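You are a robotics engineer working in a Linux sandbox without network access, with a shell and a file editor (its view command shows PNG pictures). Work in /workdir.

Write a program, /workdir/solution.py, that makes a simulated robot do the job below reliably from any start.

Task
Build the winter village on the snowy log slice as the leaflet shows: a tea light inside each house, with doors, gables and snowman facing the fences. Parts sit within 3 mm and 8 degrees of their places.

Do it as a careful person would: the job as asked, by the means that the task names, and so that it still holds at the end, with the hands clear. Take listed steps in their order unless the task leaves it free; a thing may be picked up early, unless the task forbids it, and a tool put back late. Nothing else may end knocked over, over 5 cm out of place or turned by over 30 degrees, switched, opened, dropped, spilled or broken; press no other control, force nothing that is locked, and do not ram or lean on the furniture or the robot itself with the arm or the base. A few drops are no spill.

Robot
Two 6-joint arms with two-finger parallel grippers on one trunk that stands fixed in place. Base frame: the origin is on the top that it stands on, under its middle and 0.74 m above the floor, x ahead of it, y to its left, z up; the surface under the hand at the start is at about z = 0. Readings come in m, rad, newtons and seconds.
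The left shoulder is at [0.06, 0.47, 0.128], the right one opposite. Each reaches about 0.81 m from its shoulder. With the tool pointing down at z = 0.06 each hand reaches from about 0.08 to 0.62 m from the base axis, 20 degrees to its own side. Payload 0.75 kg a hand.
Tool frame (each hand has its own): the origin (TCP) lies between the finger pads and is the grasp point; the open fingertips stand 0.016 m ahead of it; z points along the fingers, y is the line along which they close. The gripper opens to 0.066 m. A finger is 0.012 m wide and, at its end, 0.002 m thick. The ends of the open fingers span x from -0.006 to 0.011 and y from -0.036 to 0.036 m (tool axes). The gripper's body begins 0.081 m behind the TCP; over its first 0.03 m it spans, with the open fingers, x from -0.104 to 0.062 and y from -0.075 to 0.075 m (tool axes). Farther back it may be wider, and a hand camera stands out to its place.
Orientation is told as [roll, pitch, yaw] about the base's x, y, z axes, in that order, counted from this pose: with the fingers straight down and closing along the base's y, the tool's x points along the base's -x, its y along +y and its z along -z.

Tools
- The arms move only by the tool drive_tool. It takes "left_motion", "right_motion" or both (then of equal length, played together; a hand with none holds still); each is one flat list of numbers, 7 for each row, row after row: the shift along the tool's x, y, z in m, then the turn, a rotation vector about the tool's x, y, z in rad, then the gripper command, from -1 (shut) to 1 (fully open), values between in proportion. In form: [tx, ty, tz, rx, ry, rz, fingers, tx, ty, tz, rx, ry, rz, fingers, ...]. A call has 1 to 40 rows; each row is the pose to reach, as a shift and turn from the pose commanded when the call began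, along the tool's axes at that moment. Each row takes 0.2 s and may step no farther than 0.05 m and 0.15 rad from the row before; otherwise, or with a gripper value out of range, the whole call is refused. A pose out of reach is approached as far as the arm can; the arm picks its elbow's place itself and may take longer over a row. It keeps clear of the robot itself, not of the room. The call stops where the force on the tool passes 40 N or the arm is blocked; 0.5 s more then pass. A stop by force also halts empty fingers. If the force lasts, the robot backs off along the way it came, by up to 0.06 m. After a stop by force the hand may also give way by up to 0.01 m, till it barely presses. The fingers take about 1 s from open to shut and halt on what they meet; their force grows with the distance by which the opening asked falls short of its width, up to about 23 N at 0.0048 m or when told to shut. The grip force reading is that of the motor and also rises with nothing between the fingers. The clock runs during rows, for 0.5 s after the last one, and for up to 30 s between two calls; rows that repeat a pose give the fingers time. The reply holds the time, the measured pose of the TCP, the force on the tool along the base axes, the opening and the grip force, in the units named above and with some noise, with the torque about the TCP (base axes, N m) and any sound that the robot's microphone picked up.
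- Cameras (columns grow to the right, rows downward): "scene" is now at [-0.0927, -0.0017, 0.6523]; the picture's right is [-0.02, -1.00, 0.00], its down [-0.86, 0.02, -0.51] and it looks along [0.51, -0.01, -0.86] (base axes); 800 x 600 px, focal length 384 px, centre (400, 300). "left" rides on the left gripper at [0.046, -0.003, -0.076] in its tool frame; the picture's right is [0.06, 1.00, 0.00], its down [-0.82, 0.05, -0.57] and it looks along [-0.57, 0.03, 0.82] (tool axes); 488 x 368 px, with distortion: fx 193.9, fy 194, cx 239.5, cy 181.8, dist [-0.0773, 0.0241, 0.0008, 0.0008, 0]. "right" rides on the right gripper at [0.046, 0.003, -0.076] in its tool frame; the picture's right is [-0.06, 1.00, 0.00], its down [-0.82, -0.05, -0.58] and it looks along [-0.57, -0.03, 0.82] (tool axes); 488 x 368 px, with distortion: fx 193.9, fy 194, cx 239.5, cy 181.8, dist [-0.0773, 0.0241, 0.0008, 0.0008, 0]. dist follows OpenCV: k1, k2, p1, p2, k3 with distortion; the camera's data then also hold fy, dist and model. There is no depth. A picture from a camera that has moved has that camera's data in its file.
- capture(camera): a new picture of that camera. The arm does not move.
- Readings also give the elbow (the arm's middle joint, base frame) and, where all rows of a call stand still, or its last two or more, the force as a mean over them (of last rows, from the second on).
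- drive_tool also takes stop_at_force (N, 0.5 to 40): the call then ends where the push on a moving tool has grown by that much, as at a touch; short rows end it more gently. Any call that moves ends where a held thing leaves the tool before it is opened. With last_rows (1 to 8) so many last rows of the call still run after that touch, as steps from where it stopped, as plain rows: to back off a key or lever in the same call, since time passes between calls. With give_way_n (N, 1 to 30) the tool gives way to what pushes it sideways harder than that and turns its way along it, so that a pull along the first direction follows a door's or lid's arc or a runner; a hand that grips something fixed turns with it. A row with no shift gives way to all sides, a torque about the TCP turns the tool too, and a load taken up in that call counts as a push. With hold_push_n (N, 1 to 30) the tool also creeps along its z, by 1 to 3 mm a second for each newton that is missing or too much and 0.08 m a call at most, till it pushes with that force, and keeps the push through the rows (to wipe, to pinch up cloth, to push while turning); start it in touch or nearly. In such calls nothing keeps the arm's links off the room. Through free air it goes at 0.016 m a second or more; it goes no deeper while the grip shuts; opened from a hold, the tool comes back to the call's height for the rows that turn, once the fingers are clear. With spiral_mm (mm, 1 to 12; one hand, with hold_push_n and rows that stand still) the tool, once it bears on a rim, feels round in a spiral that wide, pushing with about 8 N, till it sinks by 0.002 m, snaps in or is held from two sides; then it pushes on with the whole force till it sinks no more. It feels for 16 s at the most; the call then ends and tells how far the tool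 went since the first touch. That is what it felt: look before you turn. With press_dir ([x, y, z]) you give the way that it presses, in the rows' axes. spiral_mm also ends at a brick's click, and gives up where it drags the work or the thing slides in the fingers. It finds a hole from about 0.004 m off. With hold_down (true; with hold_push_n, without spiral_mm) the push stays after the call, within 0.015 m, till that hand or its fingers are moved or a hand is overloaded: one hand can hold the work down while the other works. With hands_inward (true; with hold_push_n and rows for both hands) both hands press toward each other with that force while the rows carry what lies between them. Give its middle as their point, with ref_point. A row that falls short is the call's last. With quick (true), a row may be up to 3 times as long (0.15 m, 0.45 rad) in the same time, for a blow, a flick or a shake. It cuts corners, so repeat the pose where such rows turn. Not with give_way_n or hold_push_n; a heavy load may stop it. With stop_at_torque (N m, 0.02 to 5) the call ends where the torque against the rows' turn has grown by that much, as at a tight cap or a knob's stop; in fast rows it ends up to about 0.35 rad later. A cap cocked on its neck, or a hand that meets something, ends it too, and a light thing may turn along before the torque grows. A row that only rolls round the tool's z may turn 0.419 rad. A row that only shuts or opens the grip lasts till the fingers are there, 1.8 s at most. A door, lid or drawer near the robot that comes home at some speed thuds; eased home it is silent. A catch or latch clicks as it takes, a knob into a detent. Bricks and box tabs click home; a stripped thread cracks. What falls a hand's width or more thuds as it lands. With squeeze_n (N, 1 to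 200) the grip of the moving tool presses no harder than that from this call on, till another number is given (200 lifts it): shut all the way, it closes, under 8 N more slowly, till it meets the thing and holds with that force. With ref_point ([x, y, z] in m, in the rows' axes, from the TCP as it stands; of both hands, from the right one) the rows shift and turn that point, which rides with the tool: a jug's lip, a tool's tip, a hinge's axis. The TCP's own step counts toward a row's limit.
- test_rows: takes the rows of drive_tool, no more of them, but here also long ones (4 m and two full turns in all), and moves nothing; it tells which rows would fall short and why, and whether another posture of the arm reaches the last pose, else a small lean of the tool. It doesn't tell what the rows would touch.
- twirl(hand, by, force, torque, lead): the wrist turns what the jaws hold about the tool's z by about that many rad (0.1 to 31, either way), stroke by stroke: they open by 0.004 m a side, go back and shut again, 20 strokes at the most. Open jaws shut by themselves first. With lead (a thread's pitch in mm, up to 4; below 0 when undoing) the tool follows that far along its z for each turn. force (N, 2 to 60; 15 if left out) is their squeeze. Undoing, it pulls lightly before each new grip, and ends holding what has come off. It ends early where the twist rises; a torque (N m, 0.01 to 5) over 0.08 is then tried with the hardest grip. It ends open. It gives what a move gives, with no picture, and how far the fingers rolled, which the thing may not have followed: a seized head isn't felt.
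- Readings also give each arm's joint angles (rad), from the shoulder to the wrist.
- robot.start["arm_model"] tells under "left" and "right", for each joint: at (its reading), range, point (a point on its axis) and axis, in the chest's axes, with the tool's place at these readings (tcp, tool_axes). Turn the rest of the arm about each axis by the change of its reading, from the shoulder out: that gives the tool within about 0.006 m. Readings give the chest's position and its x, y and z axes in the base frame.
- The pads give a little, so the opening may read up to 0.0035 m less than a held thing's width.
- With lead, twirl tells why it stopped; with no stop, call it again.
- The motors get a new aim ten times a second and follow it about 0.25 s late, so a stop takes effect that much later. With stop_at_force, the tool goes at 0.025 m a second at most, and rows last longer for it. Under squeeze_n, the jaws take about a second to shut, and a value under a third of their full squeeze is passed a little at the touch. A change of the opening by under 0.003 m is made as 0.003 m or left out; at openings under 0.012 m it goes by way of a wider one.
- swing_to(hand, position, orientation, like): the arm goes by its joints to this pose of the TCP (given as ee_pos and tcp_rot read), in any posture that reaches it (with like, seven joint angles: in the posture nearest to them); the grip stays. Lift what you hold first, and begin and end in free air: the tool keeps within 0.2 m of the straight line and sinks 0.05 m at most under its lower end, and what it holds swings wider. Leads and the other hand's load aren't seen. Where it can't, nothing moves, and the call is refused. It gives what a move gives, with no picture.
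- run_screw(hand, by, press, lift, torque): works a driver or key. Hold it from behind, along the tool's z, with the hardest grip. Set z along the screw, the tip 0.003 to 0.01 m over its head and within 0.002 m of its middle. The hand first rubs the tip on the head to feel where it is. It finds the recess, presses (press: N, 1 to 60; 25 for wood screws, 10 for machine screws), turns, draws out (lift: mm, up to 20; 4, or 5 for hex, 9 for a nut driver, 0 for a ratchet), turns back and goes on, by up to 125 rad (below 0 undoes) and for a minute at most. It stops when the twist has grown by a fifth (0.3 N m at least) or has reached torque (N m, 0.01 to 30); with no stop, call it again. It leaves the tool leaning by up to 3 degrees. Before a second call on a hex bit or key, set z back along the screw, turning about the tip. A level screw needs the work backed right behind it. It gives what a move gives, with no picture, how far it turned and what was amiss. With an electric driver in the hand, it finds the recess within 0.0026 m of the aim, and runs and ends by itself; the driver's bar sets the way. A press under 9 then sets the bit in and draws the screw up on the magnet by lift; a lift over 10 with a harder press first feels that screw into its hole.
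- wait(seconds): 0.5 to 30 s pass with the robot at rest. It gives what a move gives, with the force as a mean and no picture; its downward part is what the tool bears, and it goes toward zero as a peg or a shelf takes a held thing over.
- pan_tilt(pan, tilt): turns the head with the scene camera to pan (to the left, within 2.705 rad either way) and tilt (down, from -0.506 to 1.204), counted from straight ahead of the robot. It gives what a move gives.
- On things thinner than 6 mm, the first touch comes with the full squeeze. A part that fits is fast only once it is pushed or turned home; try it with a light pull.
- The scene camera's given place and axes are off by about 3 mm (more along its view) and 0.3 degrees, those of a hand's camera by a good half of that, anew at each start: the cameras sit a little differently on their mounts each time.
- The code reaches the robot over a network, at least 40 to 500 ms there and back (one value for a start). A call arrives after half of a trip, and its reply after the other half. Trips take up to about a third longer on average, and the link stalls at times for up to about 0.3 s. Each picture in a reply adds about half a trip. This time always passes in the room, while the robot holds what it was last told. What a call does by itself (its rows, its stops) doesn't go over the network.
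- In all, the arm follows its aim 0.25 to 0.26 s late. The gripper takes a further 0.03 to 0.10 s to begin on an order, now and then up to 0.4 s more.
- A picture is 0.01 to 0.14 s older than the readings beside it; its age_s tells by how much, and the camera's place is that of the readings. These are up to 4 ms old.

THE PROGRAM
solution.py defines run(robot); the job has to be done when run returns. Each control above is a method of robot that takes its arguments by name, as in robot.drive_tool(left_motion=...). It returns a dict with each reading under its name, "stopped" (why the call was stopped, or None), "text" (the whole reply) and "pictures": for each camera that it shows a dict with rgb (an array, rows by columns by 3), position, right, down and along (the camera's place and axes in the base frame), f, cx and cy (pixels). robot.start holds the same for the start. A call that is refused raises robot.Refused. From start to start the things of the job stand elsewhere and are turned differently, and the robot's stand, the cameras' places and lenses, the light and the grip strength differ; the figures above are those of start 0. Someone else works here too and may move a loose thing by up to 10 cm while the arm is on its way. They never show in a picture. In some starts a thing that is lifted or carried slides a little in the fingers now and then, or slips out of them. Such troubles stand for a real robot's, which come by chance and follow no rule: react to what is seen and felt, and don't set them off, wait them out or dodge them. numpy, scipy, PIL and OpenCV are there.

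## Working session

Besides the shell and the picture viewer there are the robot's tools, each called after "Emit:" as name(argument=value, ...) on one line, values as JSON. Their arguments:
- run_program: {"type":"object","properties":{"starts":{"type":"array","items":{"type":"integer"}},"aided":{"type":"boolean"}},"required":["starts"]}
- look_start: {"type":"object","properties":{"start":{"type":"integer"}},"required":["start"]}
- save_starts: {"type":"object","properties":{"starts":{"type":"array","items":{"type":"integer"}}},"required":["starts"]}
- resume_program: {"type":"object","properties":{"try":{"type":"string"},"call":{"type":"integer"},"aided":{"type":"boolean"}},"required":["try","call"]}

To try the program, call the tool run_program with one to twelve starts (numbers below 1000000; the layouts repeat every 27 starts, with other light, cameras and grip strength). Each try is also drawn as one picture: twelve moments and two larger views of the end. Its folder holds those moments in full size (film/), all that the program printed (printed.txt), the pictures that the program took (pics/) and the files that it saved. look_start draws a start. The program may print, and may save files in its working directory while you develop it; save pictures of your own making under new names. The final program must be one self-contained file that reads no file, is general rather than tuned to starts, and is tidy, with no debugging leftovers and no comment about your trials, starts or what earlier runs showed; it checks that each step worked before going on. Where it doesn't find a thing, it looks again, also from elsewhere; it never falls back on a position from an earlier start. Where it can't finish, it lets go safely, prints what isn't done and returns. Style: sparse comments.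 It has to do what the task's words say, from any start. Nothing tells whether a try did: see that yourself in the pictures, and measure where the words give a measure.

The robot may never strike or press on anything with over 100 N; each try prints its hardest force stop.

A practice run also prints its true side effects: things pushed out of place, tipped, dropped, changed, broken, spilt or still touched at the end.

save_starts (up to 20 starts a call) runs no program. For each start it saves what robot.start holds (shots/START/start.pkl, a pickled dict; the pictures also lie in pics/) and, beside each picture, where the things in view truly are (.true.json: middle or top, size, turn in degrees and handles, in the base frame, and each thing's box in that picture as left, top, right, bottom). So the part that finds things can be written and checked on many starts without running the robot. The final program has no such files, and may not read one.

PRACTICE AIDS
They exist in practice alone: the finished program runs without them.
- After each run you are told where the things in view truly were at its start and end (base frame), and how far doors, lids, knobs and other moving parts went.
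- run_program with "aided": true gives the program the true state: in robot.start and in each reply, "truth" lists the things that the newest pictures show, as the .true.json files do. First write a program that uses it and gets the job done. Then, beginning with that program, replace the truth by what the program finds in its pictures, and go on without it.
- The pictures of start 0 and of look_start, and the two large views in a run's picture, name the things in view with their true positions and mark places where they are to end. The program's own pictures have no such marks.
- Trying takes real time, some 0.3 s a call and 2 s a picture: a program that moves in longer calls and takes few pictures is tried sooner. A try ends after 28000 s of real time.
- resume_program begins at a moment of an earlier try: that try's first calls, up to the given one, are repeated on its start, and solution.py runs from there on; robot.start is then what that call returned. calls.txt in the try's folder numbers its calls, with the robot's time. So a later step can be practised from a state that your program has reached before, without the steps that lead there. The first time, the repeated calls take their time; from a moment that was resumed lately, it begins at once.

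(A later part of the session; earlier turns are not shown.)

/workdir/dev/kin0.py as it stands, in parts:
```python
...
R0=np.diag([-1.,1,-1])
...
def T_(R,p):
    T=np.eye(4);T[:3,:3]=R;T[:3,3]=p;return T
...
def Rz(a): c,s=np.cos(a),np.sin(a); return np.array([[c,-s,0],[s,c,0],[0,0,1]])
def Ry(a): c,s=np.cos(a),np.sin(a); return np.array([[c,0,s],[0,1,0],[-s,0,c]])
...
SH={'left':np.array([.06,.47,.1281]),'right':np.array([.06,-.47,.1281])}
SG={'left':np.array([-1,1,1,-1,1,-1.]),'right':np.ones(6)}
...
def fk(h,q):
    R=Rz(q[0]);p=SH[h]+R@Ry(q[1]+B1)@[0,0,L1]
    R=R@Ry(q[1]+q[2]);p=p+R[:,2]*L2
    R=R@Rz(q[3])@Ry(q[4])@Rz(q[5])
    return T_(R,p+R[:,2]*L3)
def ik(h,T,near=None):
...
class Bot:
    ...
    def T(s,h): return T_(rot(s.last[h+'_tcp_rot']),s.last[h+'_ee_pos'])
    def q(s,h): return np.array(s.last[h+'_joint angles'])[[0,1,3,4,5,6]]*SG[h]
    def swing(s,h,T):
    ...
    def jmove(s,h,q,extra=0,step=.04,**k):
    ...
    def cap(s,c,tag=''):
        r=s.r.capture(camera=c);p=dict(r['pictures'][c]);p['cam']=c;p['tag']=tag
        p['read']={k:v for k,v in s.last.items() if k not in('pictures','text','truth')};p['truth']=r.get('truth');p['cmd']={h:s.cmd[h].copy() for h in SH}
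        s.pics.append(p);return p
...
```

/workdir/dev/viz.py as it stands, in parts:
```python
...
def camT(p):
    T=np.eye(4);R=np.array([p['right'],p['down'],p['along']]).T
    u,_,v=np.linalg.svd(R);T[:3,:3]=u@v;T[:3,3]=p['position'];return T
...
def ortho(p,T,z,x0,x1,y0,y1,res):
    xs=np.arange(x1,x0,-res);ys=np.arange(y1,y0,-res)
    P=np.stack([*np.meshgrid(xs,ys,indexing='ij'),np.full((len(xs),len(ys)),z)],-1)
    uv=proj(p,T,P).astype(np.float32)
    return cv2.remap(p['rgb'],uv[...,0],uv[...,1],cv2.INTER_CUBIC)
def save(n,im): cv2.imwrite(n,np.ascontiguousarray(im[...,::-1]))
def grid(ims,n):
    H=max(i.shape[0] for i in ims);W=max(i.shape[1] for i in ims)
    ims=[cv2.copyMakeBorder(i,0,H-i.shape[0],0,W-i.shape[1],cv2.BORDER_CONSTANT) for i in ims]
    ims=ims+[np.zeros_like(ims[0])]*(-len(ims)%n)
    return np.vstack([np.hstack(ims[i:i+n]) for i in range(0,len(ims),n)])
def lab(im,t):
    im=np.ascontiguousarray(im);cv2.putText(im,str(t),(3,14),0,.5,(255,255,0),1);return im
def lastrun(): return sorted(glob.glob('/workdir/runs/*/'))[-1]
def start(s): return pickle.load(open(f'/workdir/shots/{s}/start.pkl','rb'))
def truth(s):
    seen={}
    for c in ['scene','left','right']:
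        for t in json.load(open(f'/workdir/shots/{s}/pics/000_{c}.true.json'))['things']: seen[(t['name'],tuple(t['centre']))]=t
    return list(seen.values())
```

View /tmp/a.png

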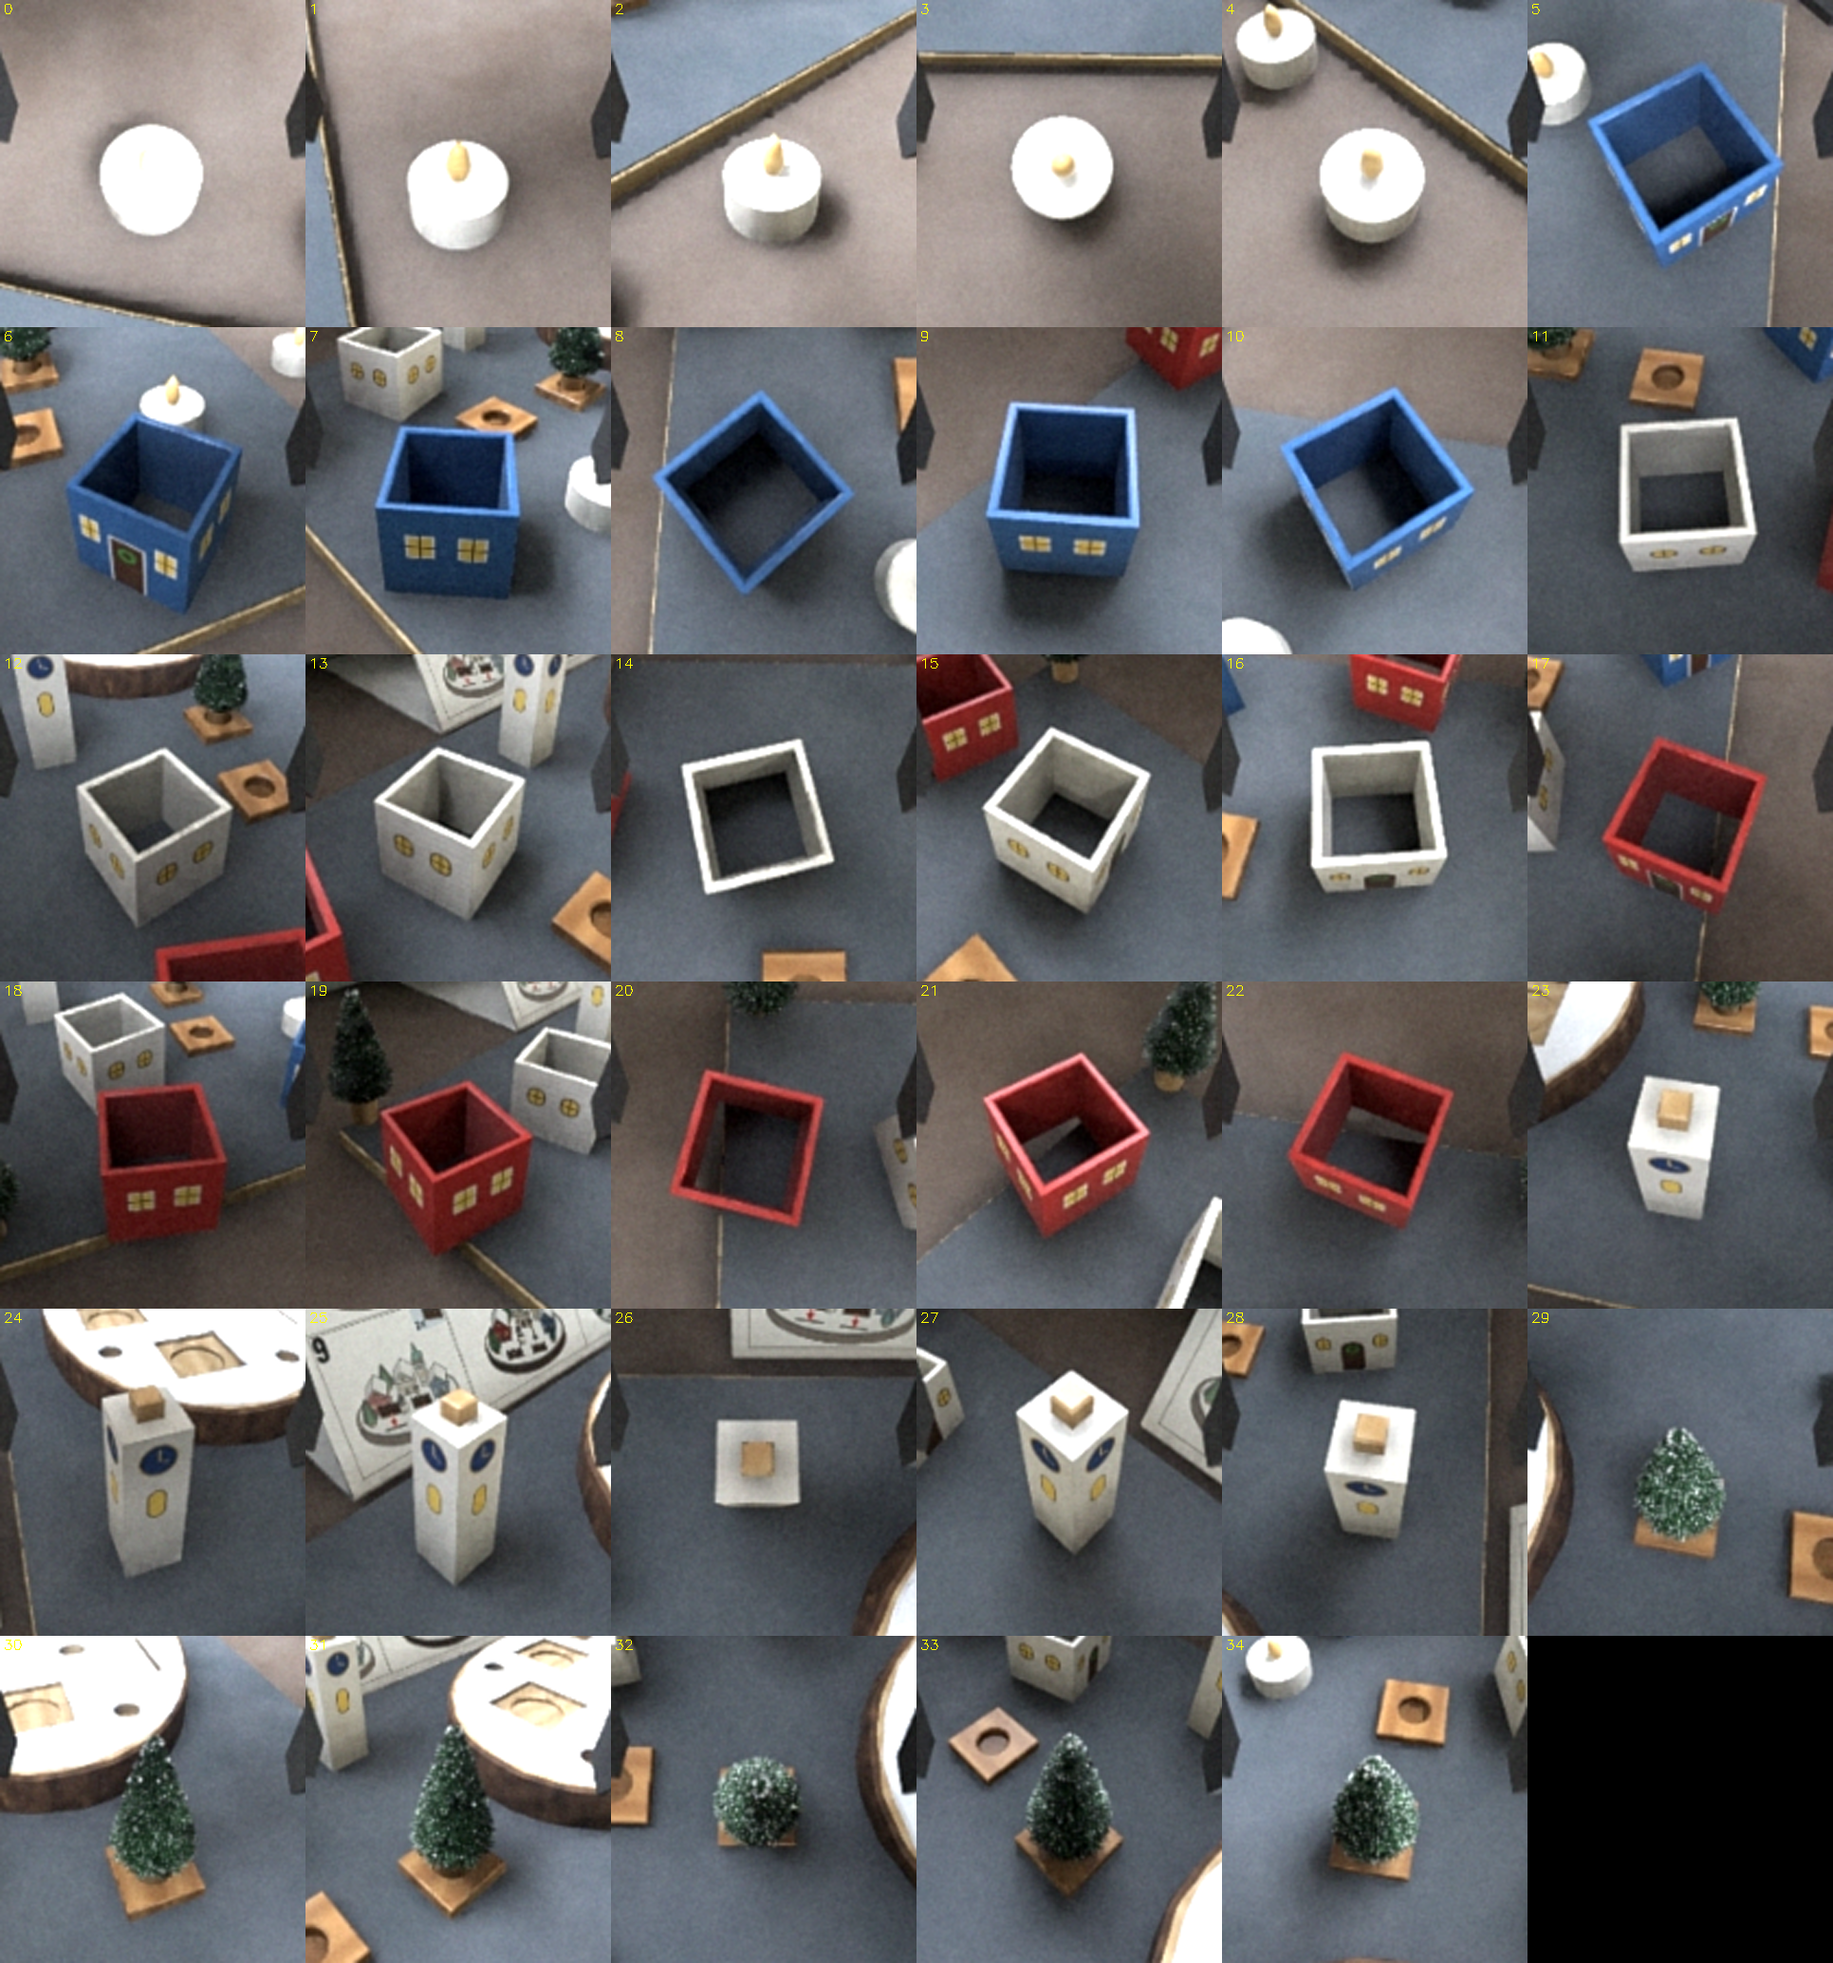

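View /tmp/b.png

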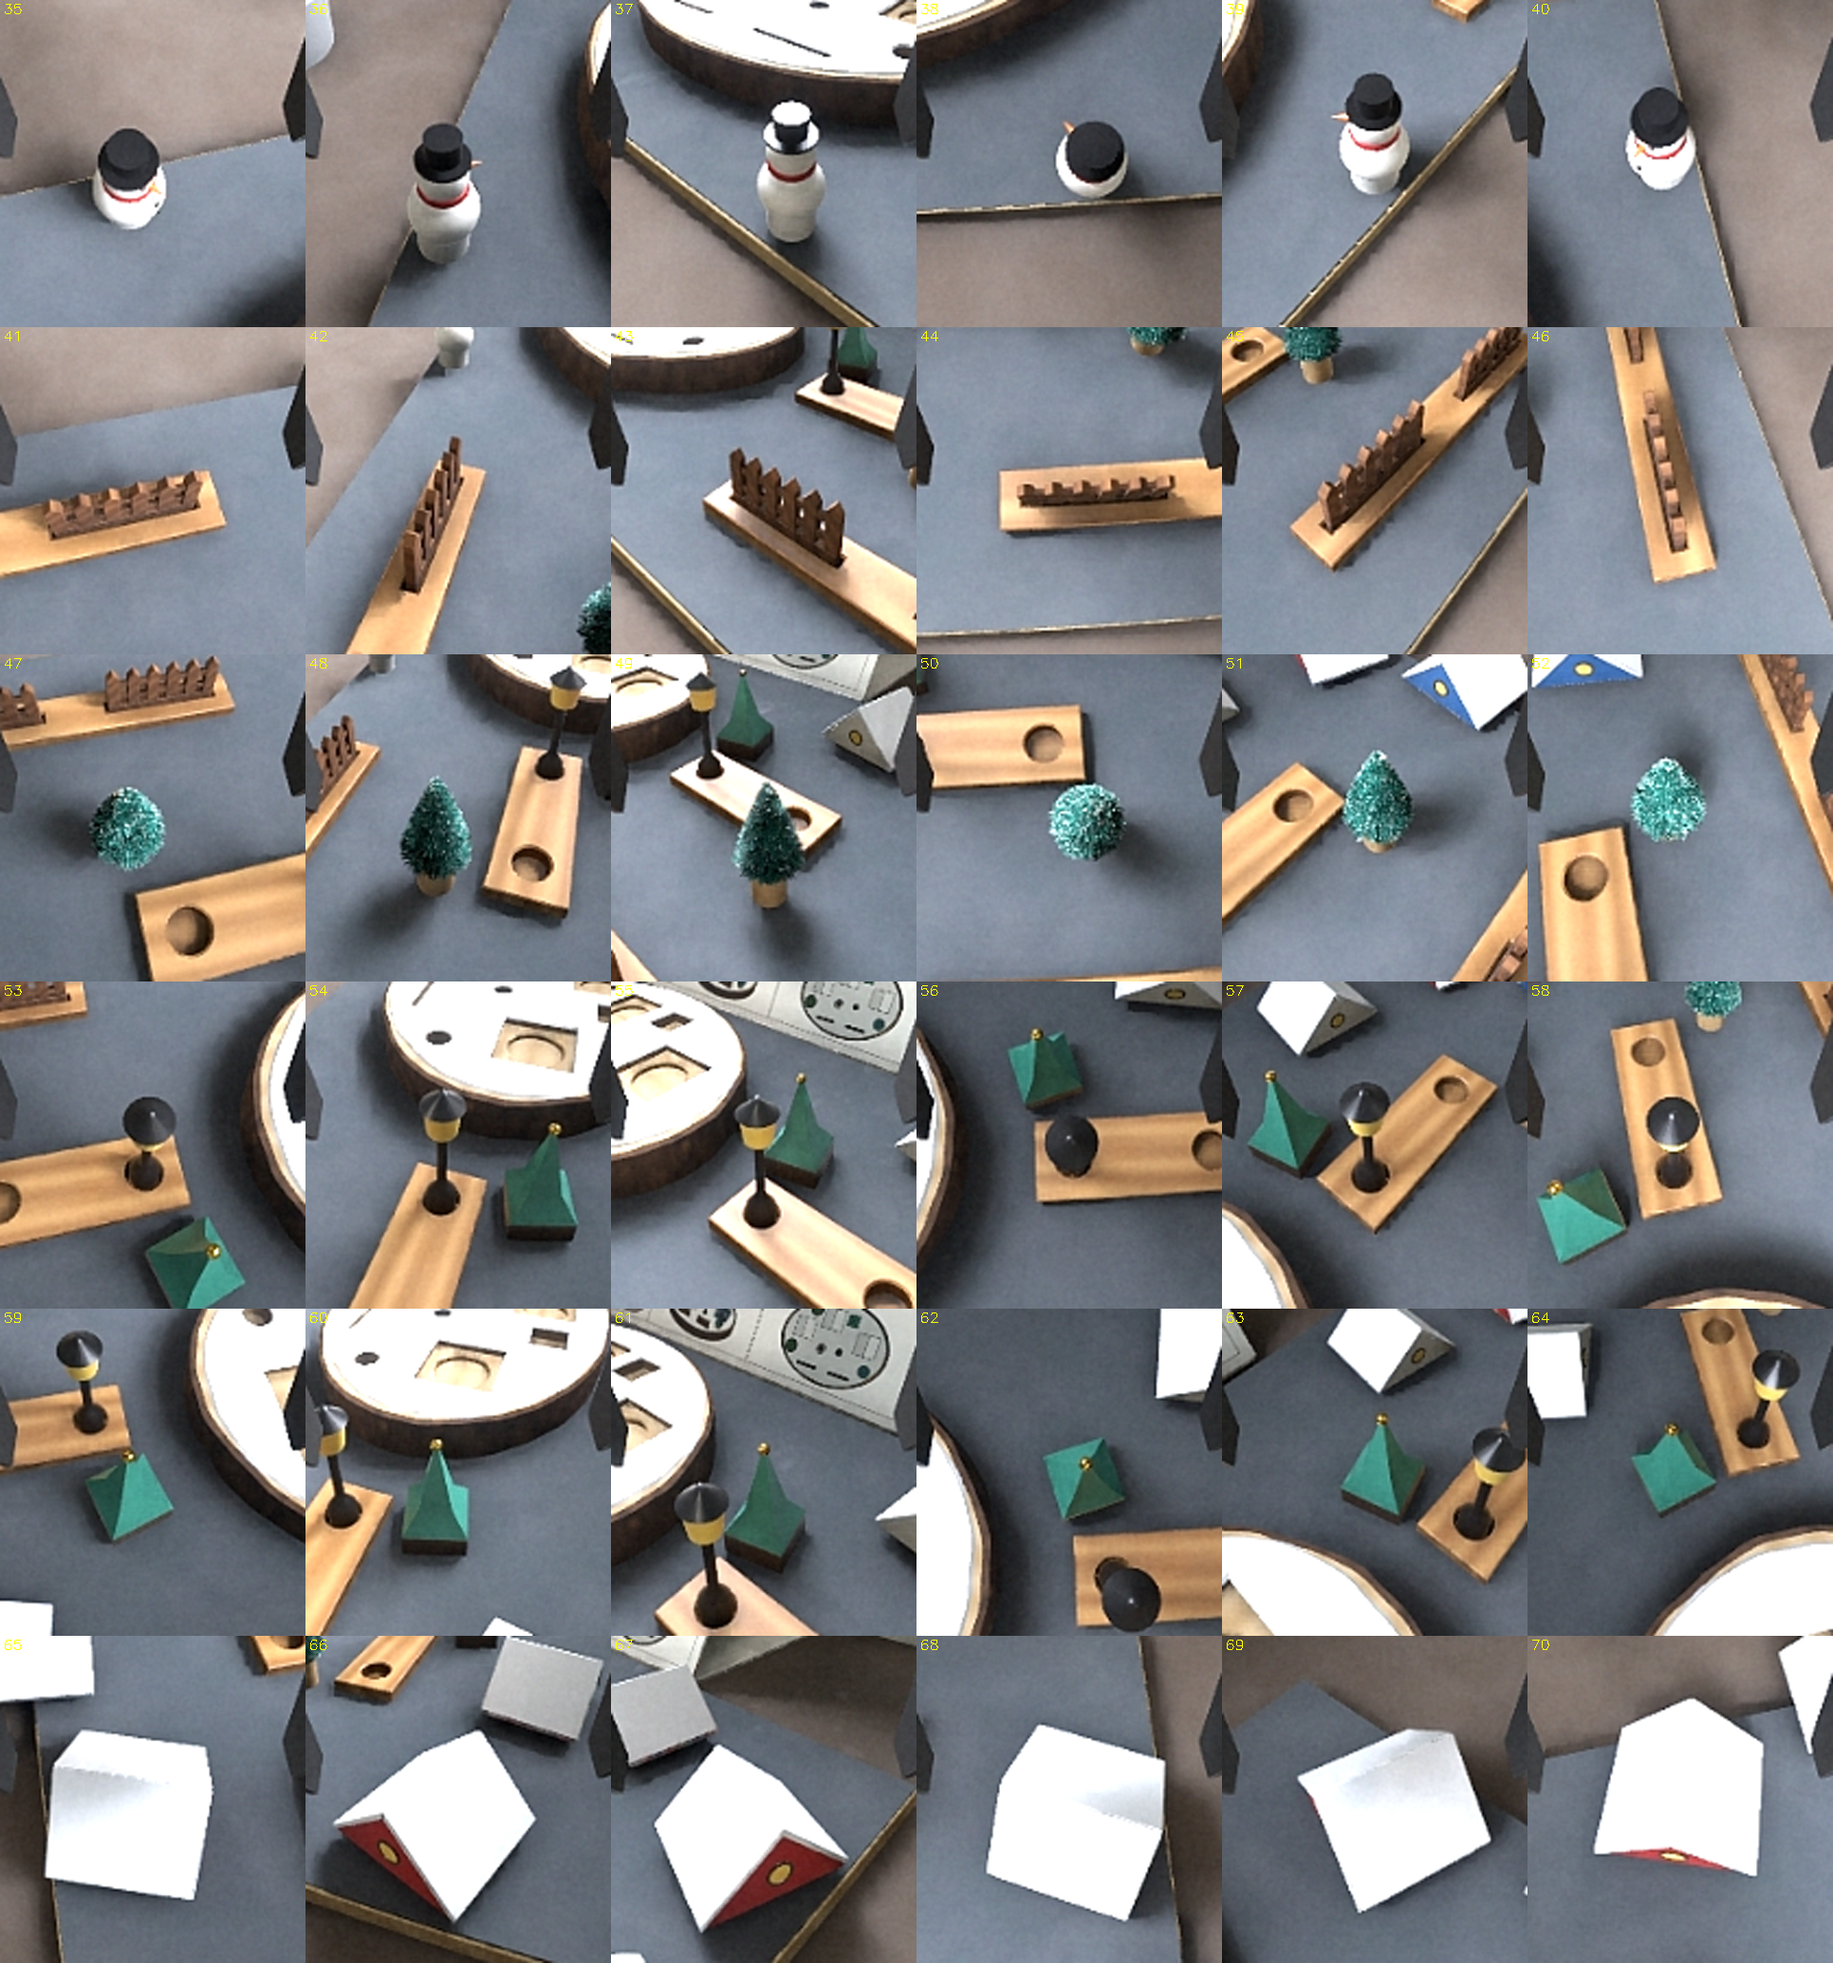

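```bash
cd /workdir
cd dev; python3 - <<'E'
from viz import *
d=pickle.load(open(lastrun()+'data.pkl','rb'))['pics']
f=lambda im,s,g=2.2:cv2.resize(np.ascontiguousarray((np.clip(im/255.*g,0,1)*255).astype(np.uint8)),None,fx=s,fy=s,interpolation=cv2.INTER_CUBIC)
ims=[lab(f(p['rgb'][::-1,::-1],1),str(i)+' '+str(p['read']['right_grip_width'])) for i,p in enumerate(d) if p['tag'] in ('fing','hand') and p['cam']!='scene']
save('/tmp/a.png',grid(ims,3))
E
```

```text
(no output)
```

View /tmp/a.png

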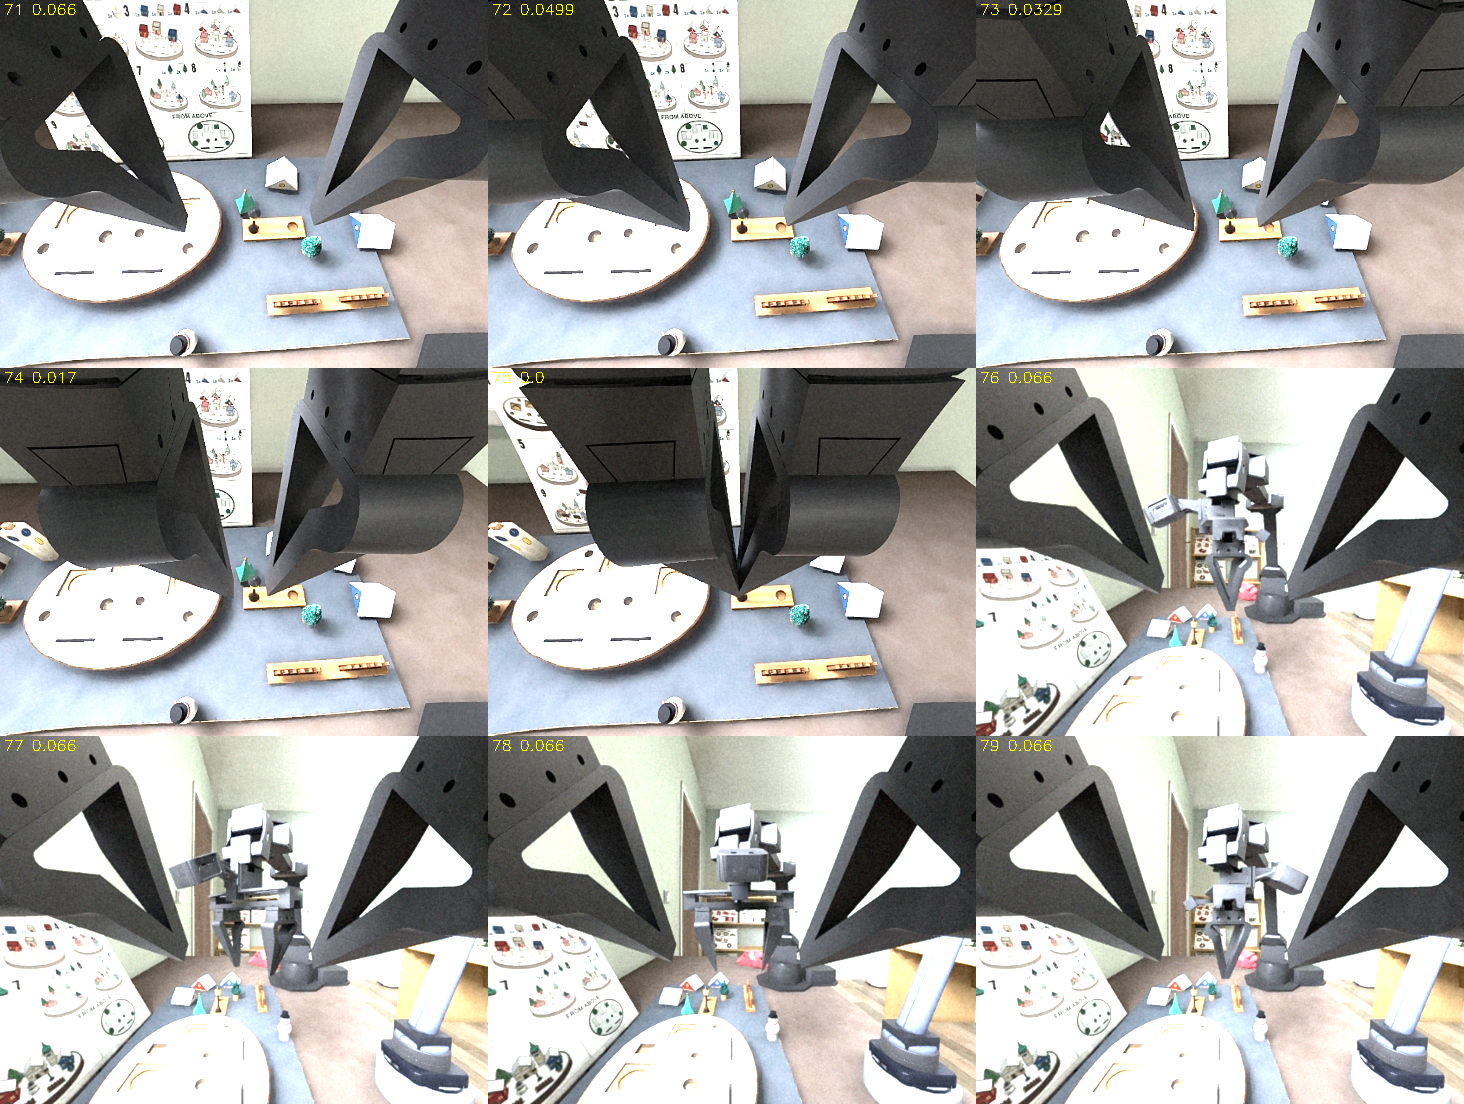

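```bash
cd /workdir/dev; python3 - <<'E'
from viz import *
from kin0 import *
np.set_printoptions(precision=0,suppress=True,linewidth=150)
d=pickle.load(open('/workdir/runs/007_start1/data.pkl','rb'))['pics']
rows=[]
for p in d[:71]:
    h=p['cam'];q=np.array(p['read'][h+'_joint angles'])[[0,1,3,4,5,6]]*SG[h];c=ik(h,p['cmd'][h]);w=(p['cmd'][h]@[0,0,-.2,1])[:3]-SH[h]
    rows.append([np.hypot(*w[:2])*1000,*((q-c)*1000),h=='left'])
rows=np.array(sorted(rows));print(rows[::2].T)
acc=[]
for s in range(27):
    p=start(s)['pictures']['scene'];c=[t for t in truth(s) if 'slice' in t['name']][0]['centre']
    acc.append(ortho(p,camT(p),.012,c[0]-.3,c[0]+.35,c[1]-.6,c[1]+.6,.001))
m=np.median(acc,0).astype(np.uint8)
for x in range(-300,351,50): cv2.line(m,(0,350-x),(12,350-x),(255,255,0));cv2.putText(m,str(x),(14,354-x),0,.35,(255,255,0))
for y in range(-600,601,50): cv2.line(m,(600-y,0),(600-y,12),(255,255,0));cv2.putText(m,str(y),(590-y,24),0,.35,(255,255,0))
save('/tmp/a.png',m)
E
```

```text
[[117. 143. 161. 222. 228. 232. 242. 246. 255. 262. 270. 273. 289. 294. 302. 315. 326. 336. 350. 353. 362. 368. 372. 375. 378. 380. 382. 388. 402.
  405. 412. 420. 427. 450. 463. 504.]
 [  7.  -1.  -8. -10.   6.   3.   0.   4.  -3.   0.   6.   8.   4.   2.   7.   7.   1.   8.   2.   4.  -3.  -2.  -3.   4.   6.   2.   7.   1.   2.
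   -2.   6.   5.   3.   2.   2.  -3.]
 [-22.  -8. -11. -12.  -9. -14. -15. -12. -16.  -9.   1.  -3.  -9. -13. -11.  -9. -11. -10. -10. -13. -14.  -8. -11. -10. -11.  -7.  -1.  -7.  -1.
  -10.  -3.  -7.  -7.  14.  -7.  -2.]
 [ -5.  -5.  -4.  -3.  -6.  -0.  -1.  -7.  -4.  -2. -13.  -9.  -7.  -5.  -6.  -9.  -5.  -6.  -8.   4.  -4. -10.  -5.  -3.  -1.  -9.  -4. -10.  -5.
   -4. -14.  -4.  -9. -11. -11. -14.]
 [ -5.  14.  15.  14. -16.  -7.  -4.  -2.  11.  12. -15. -14.  -7. -12. -13. -13.  -2. -11.  -5.  -7.  -5.   3.   9. -14. -14. -12. -21.  -5.  -9.
    5. -12. -10.  -4.  -5.  -0.   2.]
 [ 12.   8.  -3.   2.   6.   4.  -4.   2.   1.  -3.  14.   6.  13.   3.   3.   7.   5.   0.   4.  -5.   6.   5.   4.   5.   7.   3.   1.   4.   6.
    1.   9.   4.   7.   9.   8.   9.]
 [  4.  -8. -16. -18.   9.   7.   5.   5. -10.  -5.   6.  12.   6.   2.  11.  13.  -4.  12.  -1.   9.  -8.  -9.  -2.   5.   3.   8.   7.   1.   3.
   -1.  10.   3.  -3.   9.  -3.  -8.]
 [  1.   1.   1.   1.   0.   1.   0.   1.   1.   1.   0.   0.   0.   0.   0.   1.   0.   0.   0.   1.   1.   1.   1.   0.   0.   0.   0.   1.   0.
    1.   0.   0.   1.   1.   1.   1.]]
```

View /tmp/a.png

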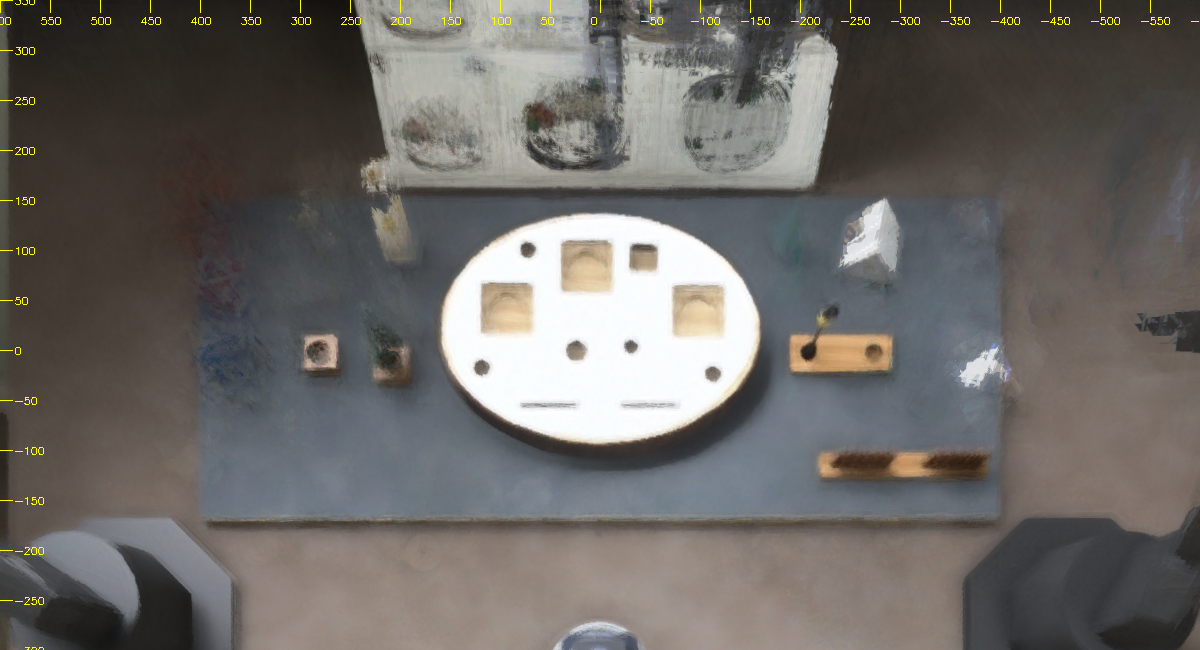

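```bash
cd /workdir; cat > solution.py <<'E'
import sys; sys.path.insert(0,'/workdir/dev')
from kin0 import *
np.set_printoptions(precision=1,suppress=True,linewidth=150)
OFF={'left':np.radians([0.81,0.26,-0.85,-1.36,0.93,4.55]),'right':np.radians([-0.17,-0.85,0.64,1.46,-1.47,-1.17])}
def run(robot):
    sys.stdout=open('log.txt','w',buffering=1)
    b=Bot(robot)
    def true(h): return fk(h,b.q(h)+OFF[h])
    def go(h,T,n=0):
        q=ik(h,T)-OFF[h]; b.jmove(h,q,extra=1,step=.03)
        for i in range(n):
            b.jmove(h,ik(h,b.cmd[h])+(q-b.q(h))*np.array([1,.5,.5,1,1,1]))
    def P(p,yaw,pitch=0): return T_(Rz(np.radians(yaw))@Ry(np.radians(pitch))@R0,np.array(p)/1000.)
    def up(T,z): return T_(np.eye(3),[0,0,z/1000])@T
    def probe(h):
        T=P([300,200 if h=='left' else -200,200],0); b.jmove(h,ik(h,T)); b.jmove(h,ik(h,up(T,-50)),step=.02); print(h,'probe',(b.q(h)-ik(h,b.cmd[h]))*1000); b.jmove(h,ik(h,T))
    for h in SH: probe(h)
    def show(h,tag,G,tilt=True):
        o='left' if h=='right' else 'right';s=1 if h=='left' else -1
        go(h,up(G,60));go(h,G,2)
        print(tag,'err',(true(h)[:3,3]-G[:3,3])*1000)
        b.cap(h,tag+' pre')
        b.rows(h,[b.cmd[h]],g=-1);print(tag,b.last[h+'_grip_width'],b.last[h+'_grip_force'])
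        b.cap(h,tag+' grip')
        b.rows(h,[up(b.cmd[h],z) for z in(10,20,40,60,80,100)]);go(h,up(G,150))
        b.cap(h,tag+' held')
        for yaw,pitch in [(0,0),(s*90,0)]+([(-s*90,-50)] if tilt else []):
            go(h,P([250,s*60,200],yaw,pitch));b.cap(o,tag)
        go(h,up(G,150));go(h,up(G,40));go(h,up(G,1),1)
        b.rows(h,[b.cmd[h]],g=1);b.rows(h,[up(b.cmd[h],z) for z in(10,20,40,60,80,100)]);go(h,up(G,160))
    def watch(o):
        s=1 if o=='left' else -1
        R=Rz(-s*np.pi/2)@Ry(-.96)@R0
        go(o,T_(R,np.array([.25,s*.08,.19])-R@[.046,0,-.076]))
    watch('left')
    for yaw in (0,-90): go('right',P([250,-60,170],yaw));b.cap('left','hand')
    for yaw in (0,-90): go('right',P([250,-90,100],yaw));b.cap('left','hand')
    go('right',P([250,-90,200],0))
    show('right','snow',P([174,-113,40],39),0)
    show('right','fence',P([209,-253,42],90),0)
    show('right','teal',P([280,-285,46],0),0)
    show('right','lamp',P([319,-203,75],90),0)
    show('right','roof',P([390,-364,40],-21))
    show('right','spire',P([362,-192,30],15))
    probe('right')
    go('left',P([300,250,220],0));watch('right')
    show('left','tea',P([237,293,33],-30),0)
    show('left','fir',P([308,207,48],0),0)
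    show('left','tower',P([423,197,92],-90),0)
    show('left','blue',P([272,362,45],-49),0)
    probe('left')
    b.save()
E
```

```text
(no output)
```

Emit:
run_program(starts=[1])

```text
start 1: the program ran to its end; ended at 359 s after 243 calls; force stops 1, the hardest at 44 N; side effects: wv tree1 broken; picture: runs/008_start1/film.png
truly, at the start (base frame, m): snowy log slice middle [0.329, 0.002, 0.027], turned -90.0 degrees; battery tea light middle [0.132, 0.323, 0.018], turned -25.0 degrees; red cottage middle [0.396, 0.389, 0.035], turned 77.0 degrees; red gabled roof middle [0.39, -0.364, 0.032], turned 159.0 degrees; battery tea light middle [0.115, 0.244, 0.018], turned -9.0 degrees; white chapel middle [0.392, 0.299, 0.035], turned 14.0 degrees; white gabled roof middle [0.419, -0.263, 0.032], turned -100.0 degrees; battery tea light middle [0.237, 0.293, 0.03], turned 27.0 degrees; blue cottage middle [0.272, 0.362, 0.035], turned 131.0 degrees; blue gabled roof middle [0.304, -0.392, 0.032], turned 174.0 degrees; clock tower middle [0.423, 0.197, 0.058], turned -90.0 degrees; tower spire middle [0.362, -0.192, 0.041], turned -165.0 degrees; green village fir middle [0.475, 0.385, 0.055], turned -138.0 degrees; green village fir middle [0.308, 0.207, 0.055], turned -90.0 degrees; teal village fir middle [0.28, -0.285, 0.043], turned 17.0 degrees; picket fence middle [0.209, -0.253, 0.029], turned -90.0 degrees
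truly, at the end (base frame, m): snowy log slice middle [0.328, 0.004, 0.027], turned -89.0 degrees; battery tea light middle [0.132, 0.323, 0.018], turned -25.0 degrees; red cottage middle [0.396, 0.389, 0.035], turned 77.0 degrees; red gabled roof middle [0.392, -0.366, 0.032], turned 156.0 degrees; battery tea light middle [0.115, 0.244, 0.018], turned -9.0 degrees; white chapel middle [0.392, 0.299, 0.035], turned 14.0 degrees; white gabled roof middle [0.419, -0.263, 0.032], turned -100.0 degrees; battery tea light middle [0.235, 0.296, 0.03], turned 31.0 degrees; blue cottage middle [0.273, 0.361, 0.035], turned 132.0 degrees; blue gabled roof middle [0.304, -0.392, 0.032], turned 174.0 degrees; clock tower middle [0.422, 0.197, 0.058], turned -90.0 degrees; tower spire middle [0.361, -0.187, 0.041], turned -166.0 degrees; green village fir middle [0.475, 0.385, 0.055], turned -139.0 degrees; green village fir middle [-9.05, -0.449, -60.697], turned -90.0 degrees; teal village fir middle [0.28, -0.283, 0.043], turned 15.0 degrees; picket fence middle [0.205, -0.253, 0.029], turned -90.0 degrees
```

```bash
cd /workdir; cat $(ls -d runs/*/ | tail -1)log.txt; cd dev; python3 - <<'E'
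from viz import *
d=pickle.load(open(lastrun()+'data.pkl','rb'))['pics']
f=lambda im,s:cv2.resize(np.ascontiguousarray((np.clip(im/255.*1.5,0,1)*255).astype(np.uint8)),None,fx=s,fy=s,interpolation=cv2.INTER_CUBIC)
ims=[lab(f(p['rgb'][::-1,::-1][100:300,185:315],2),i) for i,p in enumerate(d) if ' ' not in p['tag']]
save(f'/tmp/a.png',grid(ims,7))
ims=[lab(f(p['rgb'][::-1,::-1][110:330,150:350],1.5),i) for i,p in enumerate(d) if 'held' in p['tag']]
save(f'/tmp/b.png',grid(ims,5))
E
```

```text
left probe [ -0.8  -7.3 -11.2   2.   10.   -0.8]
right probe [  1.8 -10.3  -6.2  -9.    8.    0.8]
snow err [ 0.3  1.4 -0.5]
snow 0.0232 30.7
fence err [1.1 1.1 0.7]
fence 0.0028 31.5
teal err [1.3 0.9 0.6]
teal 0.0264 31.3
lamp err [0.  1.2 0.6]
lamp 0.0115 30.8
roof err [ 1.3 -0.7  1. ]
roof 0.0499 30.8
stopped stopped in row 1 (right hand): the force on the tool passed its limit at 44 N (the readings are from after the stop); the commanded pose is now the measured one
spire err [ 6.2  6.3 17.1]
spire 0.022 31.0
right probe [ 12.8 -71.3 -27.2 -30.   11.  -27.2]
tea err [ 0.1 -0.9  0.6]
tea 0.0329 30.7
fir err [-0.4  0.1 -1. ]
fir 0.0192 30.6
tower err [-0.5 -1.3 -2.2]
tower 0.0251 31.4
blue err [ 0.4  0.3 -0.3]
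blue 0.0471 30.8
left probe [-5.8  1.7 -8.2  2.  17.  -1.8]
```

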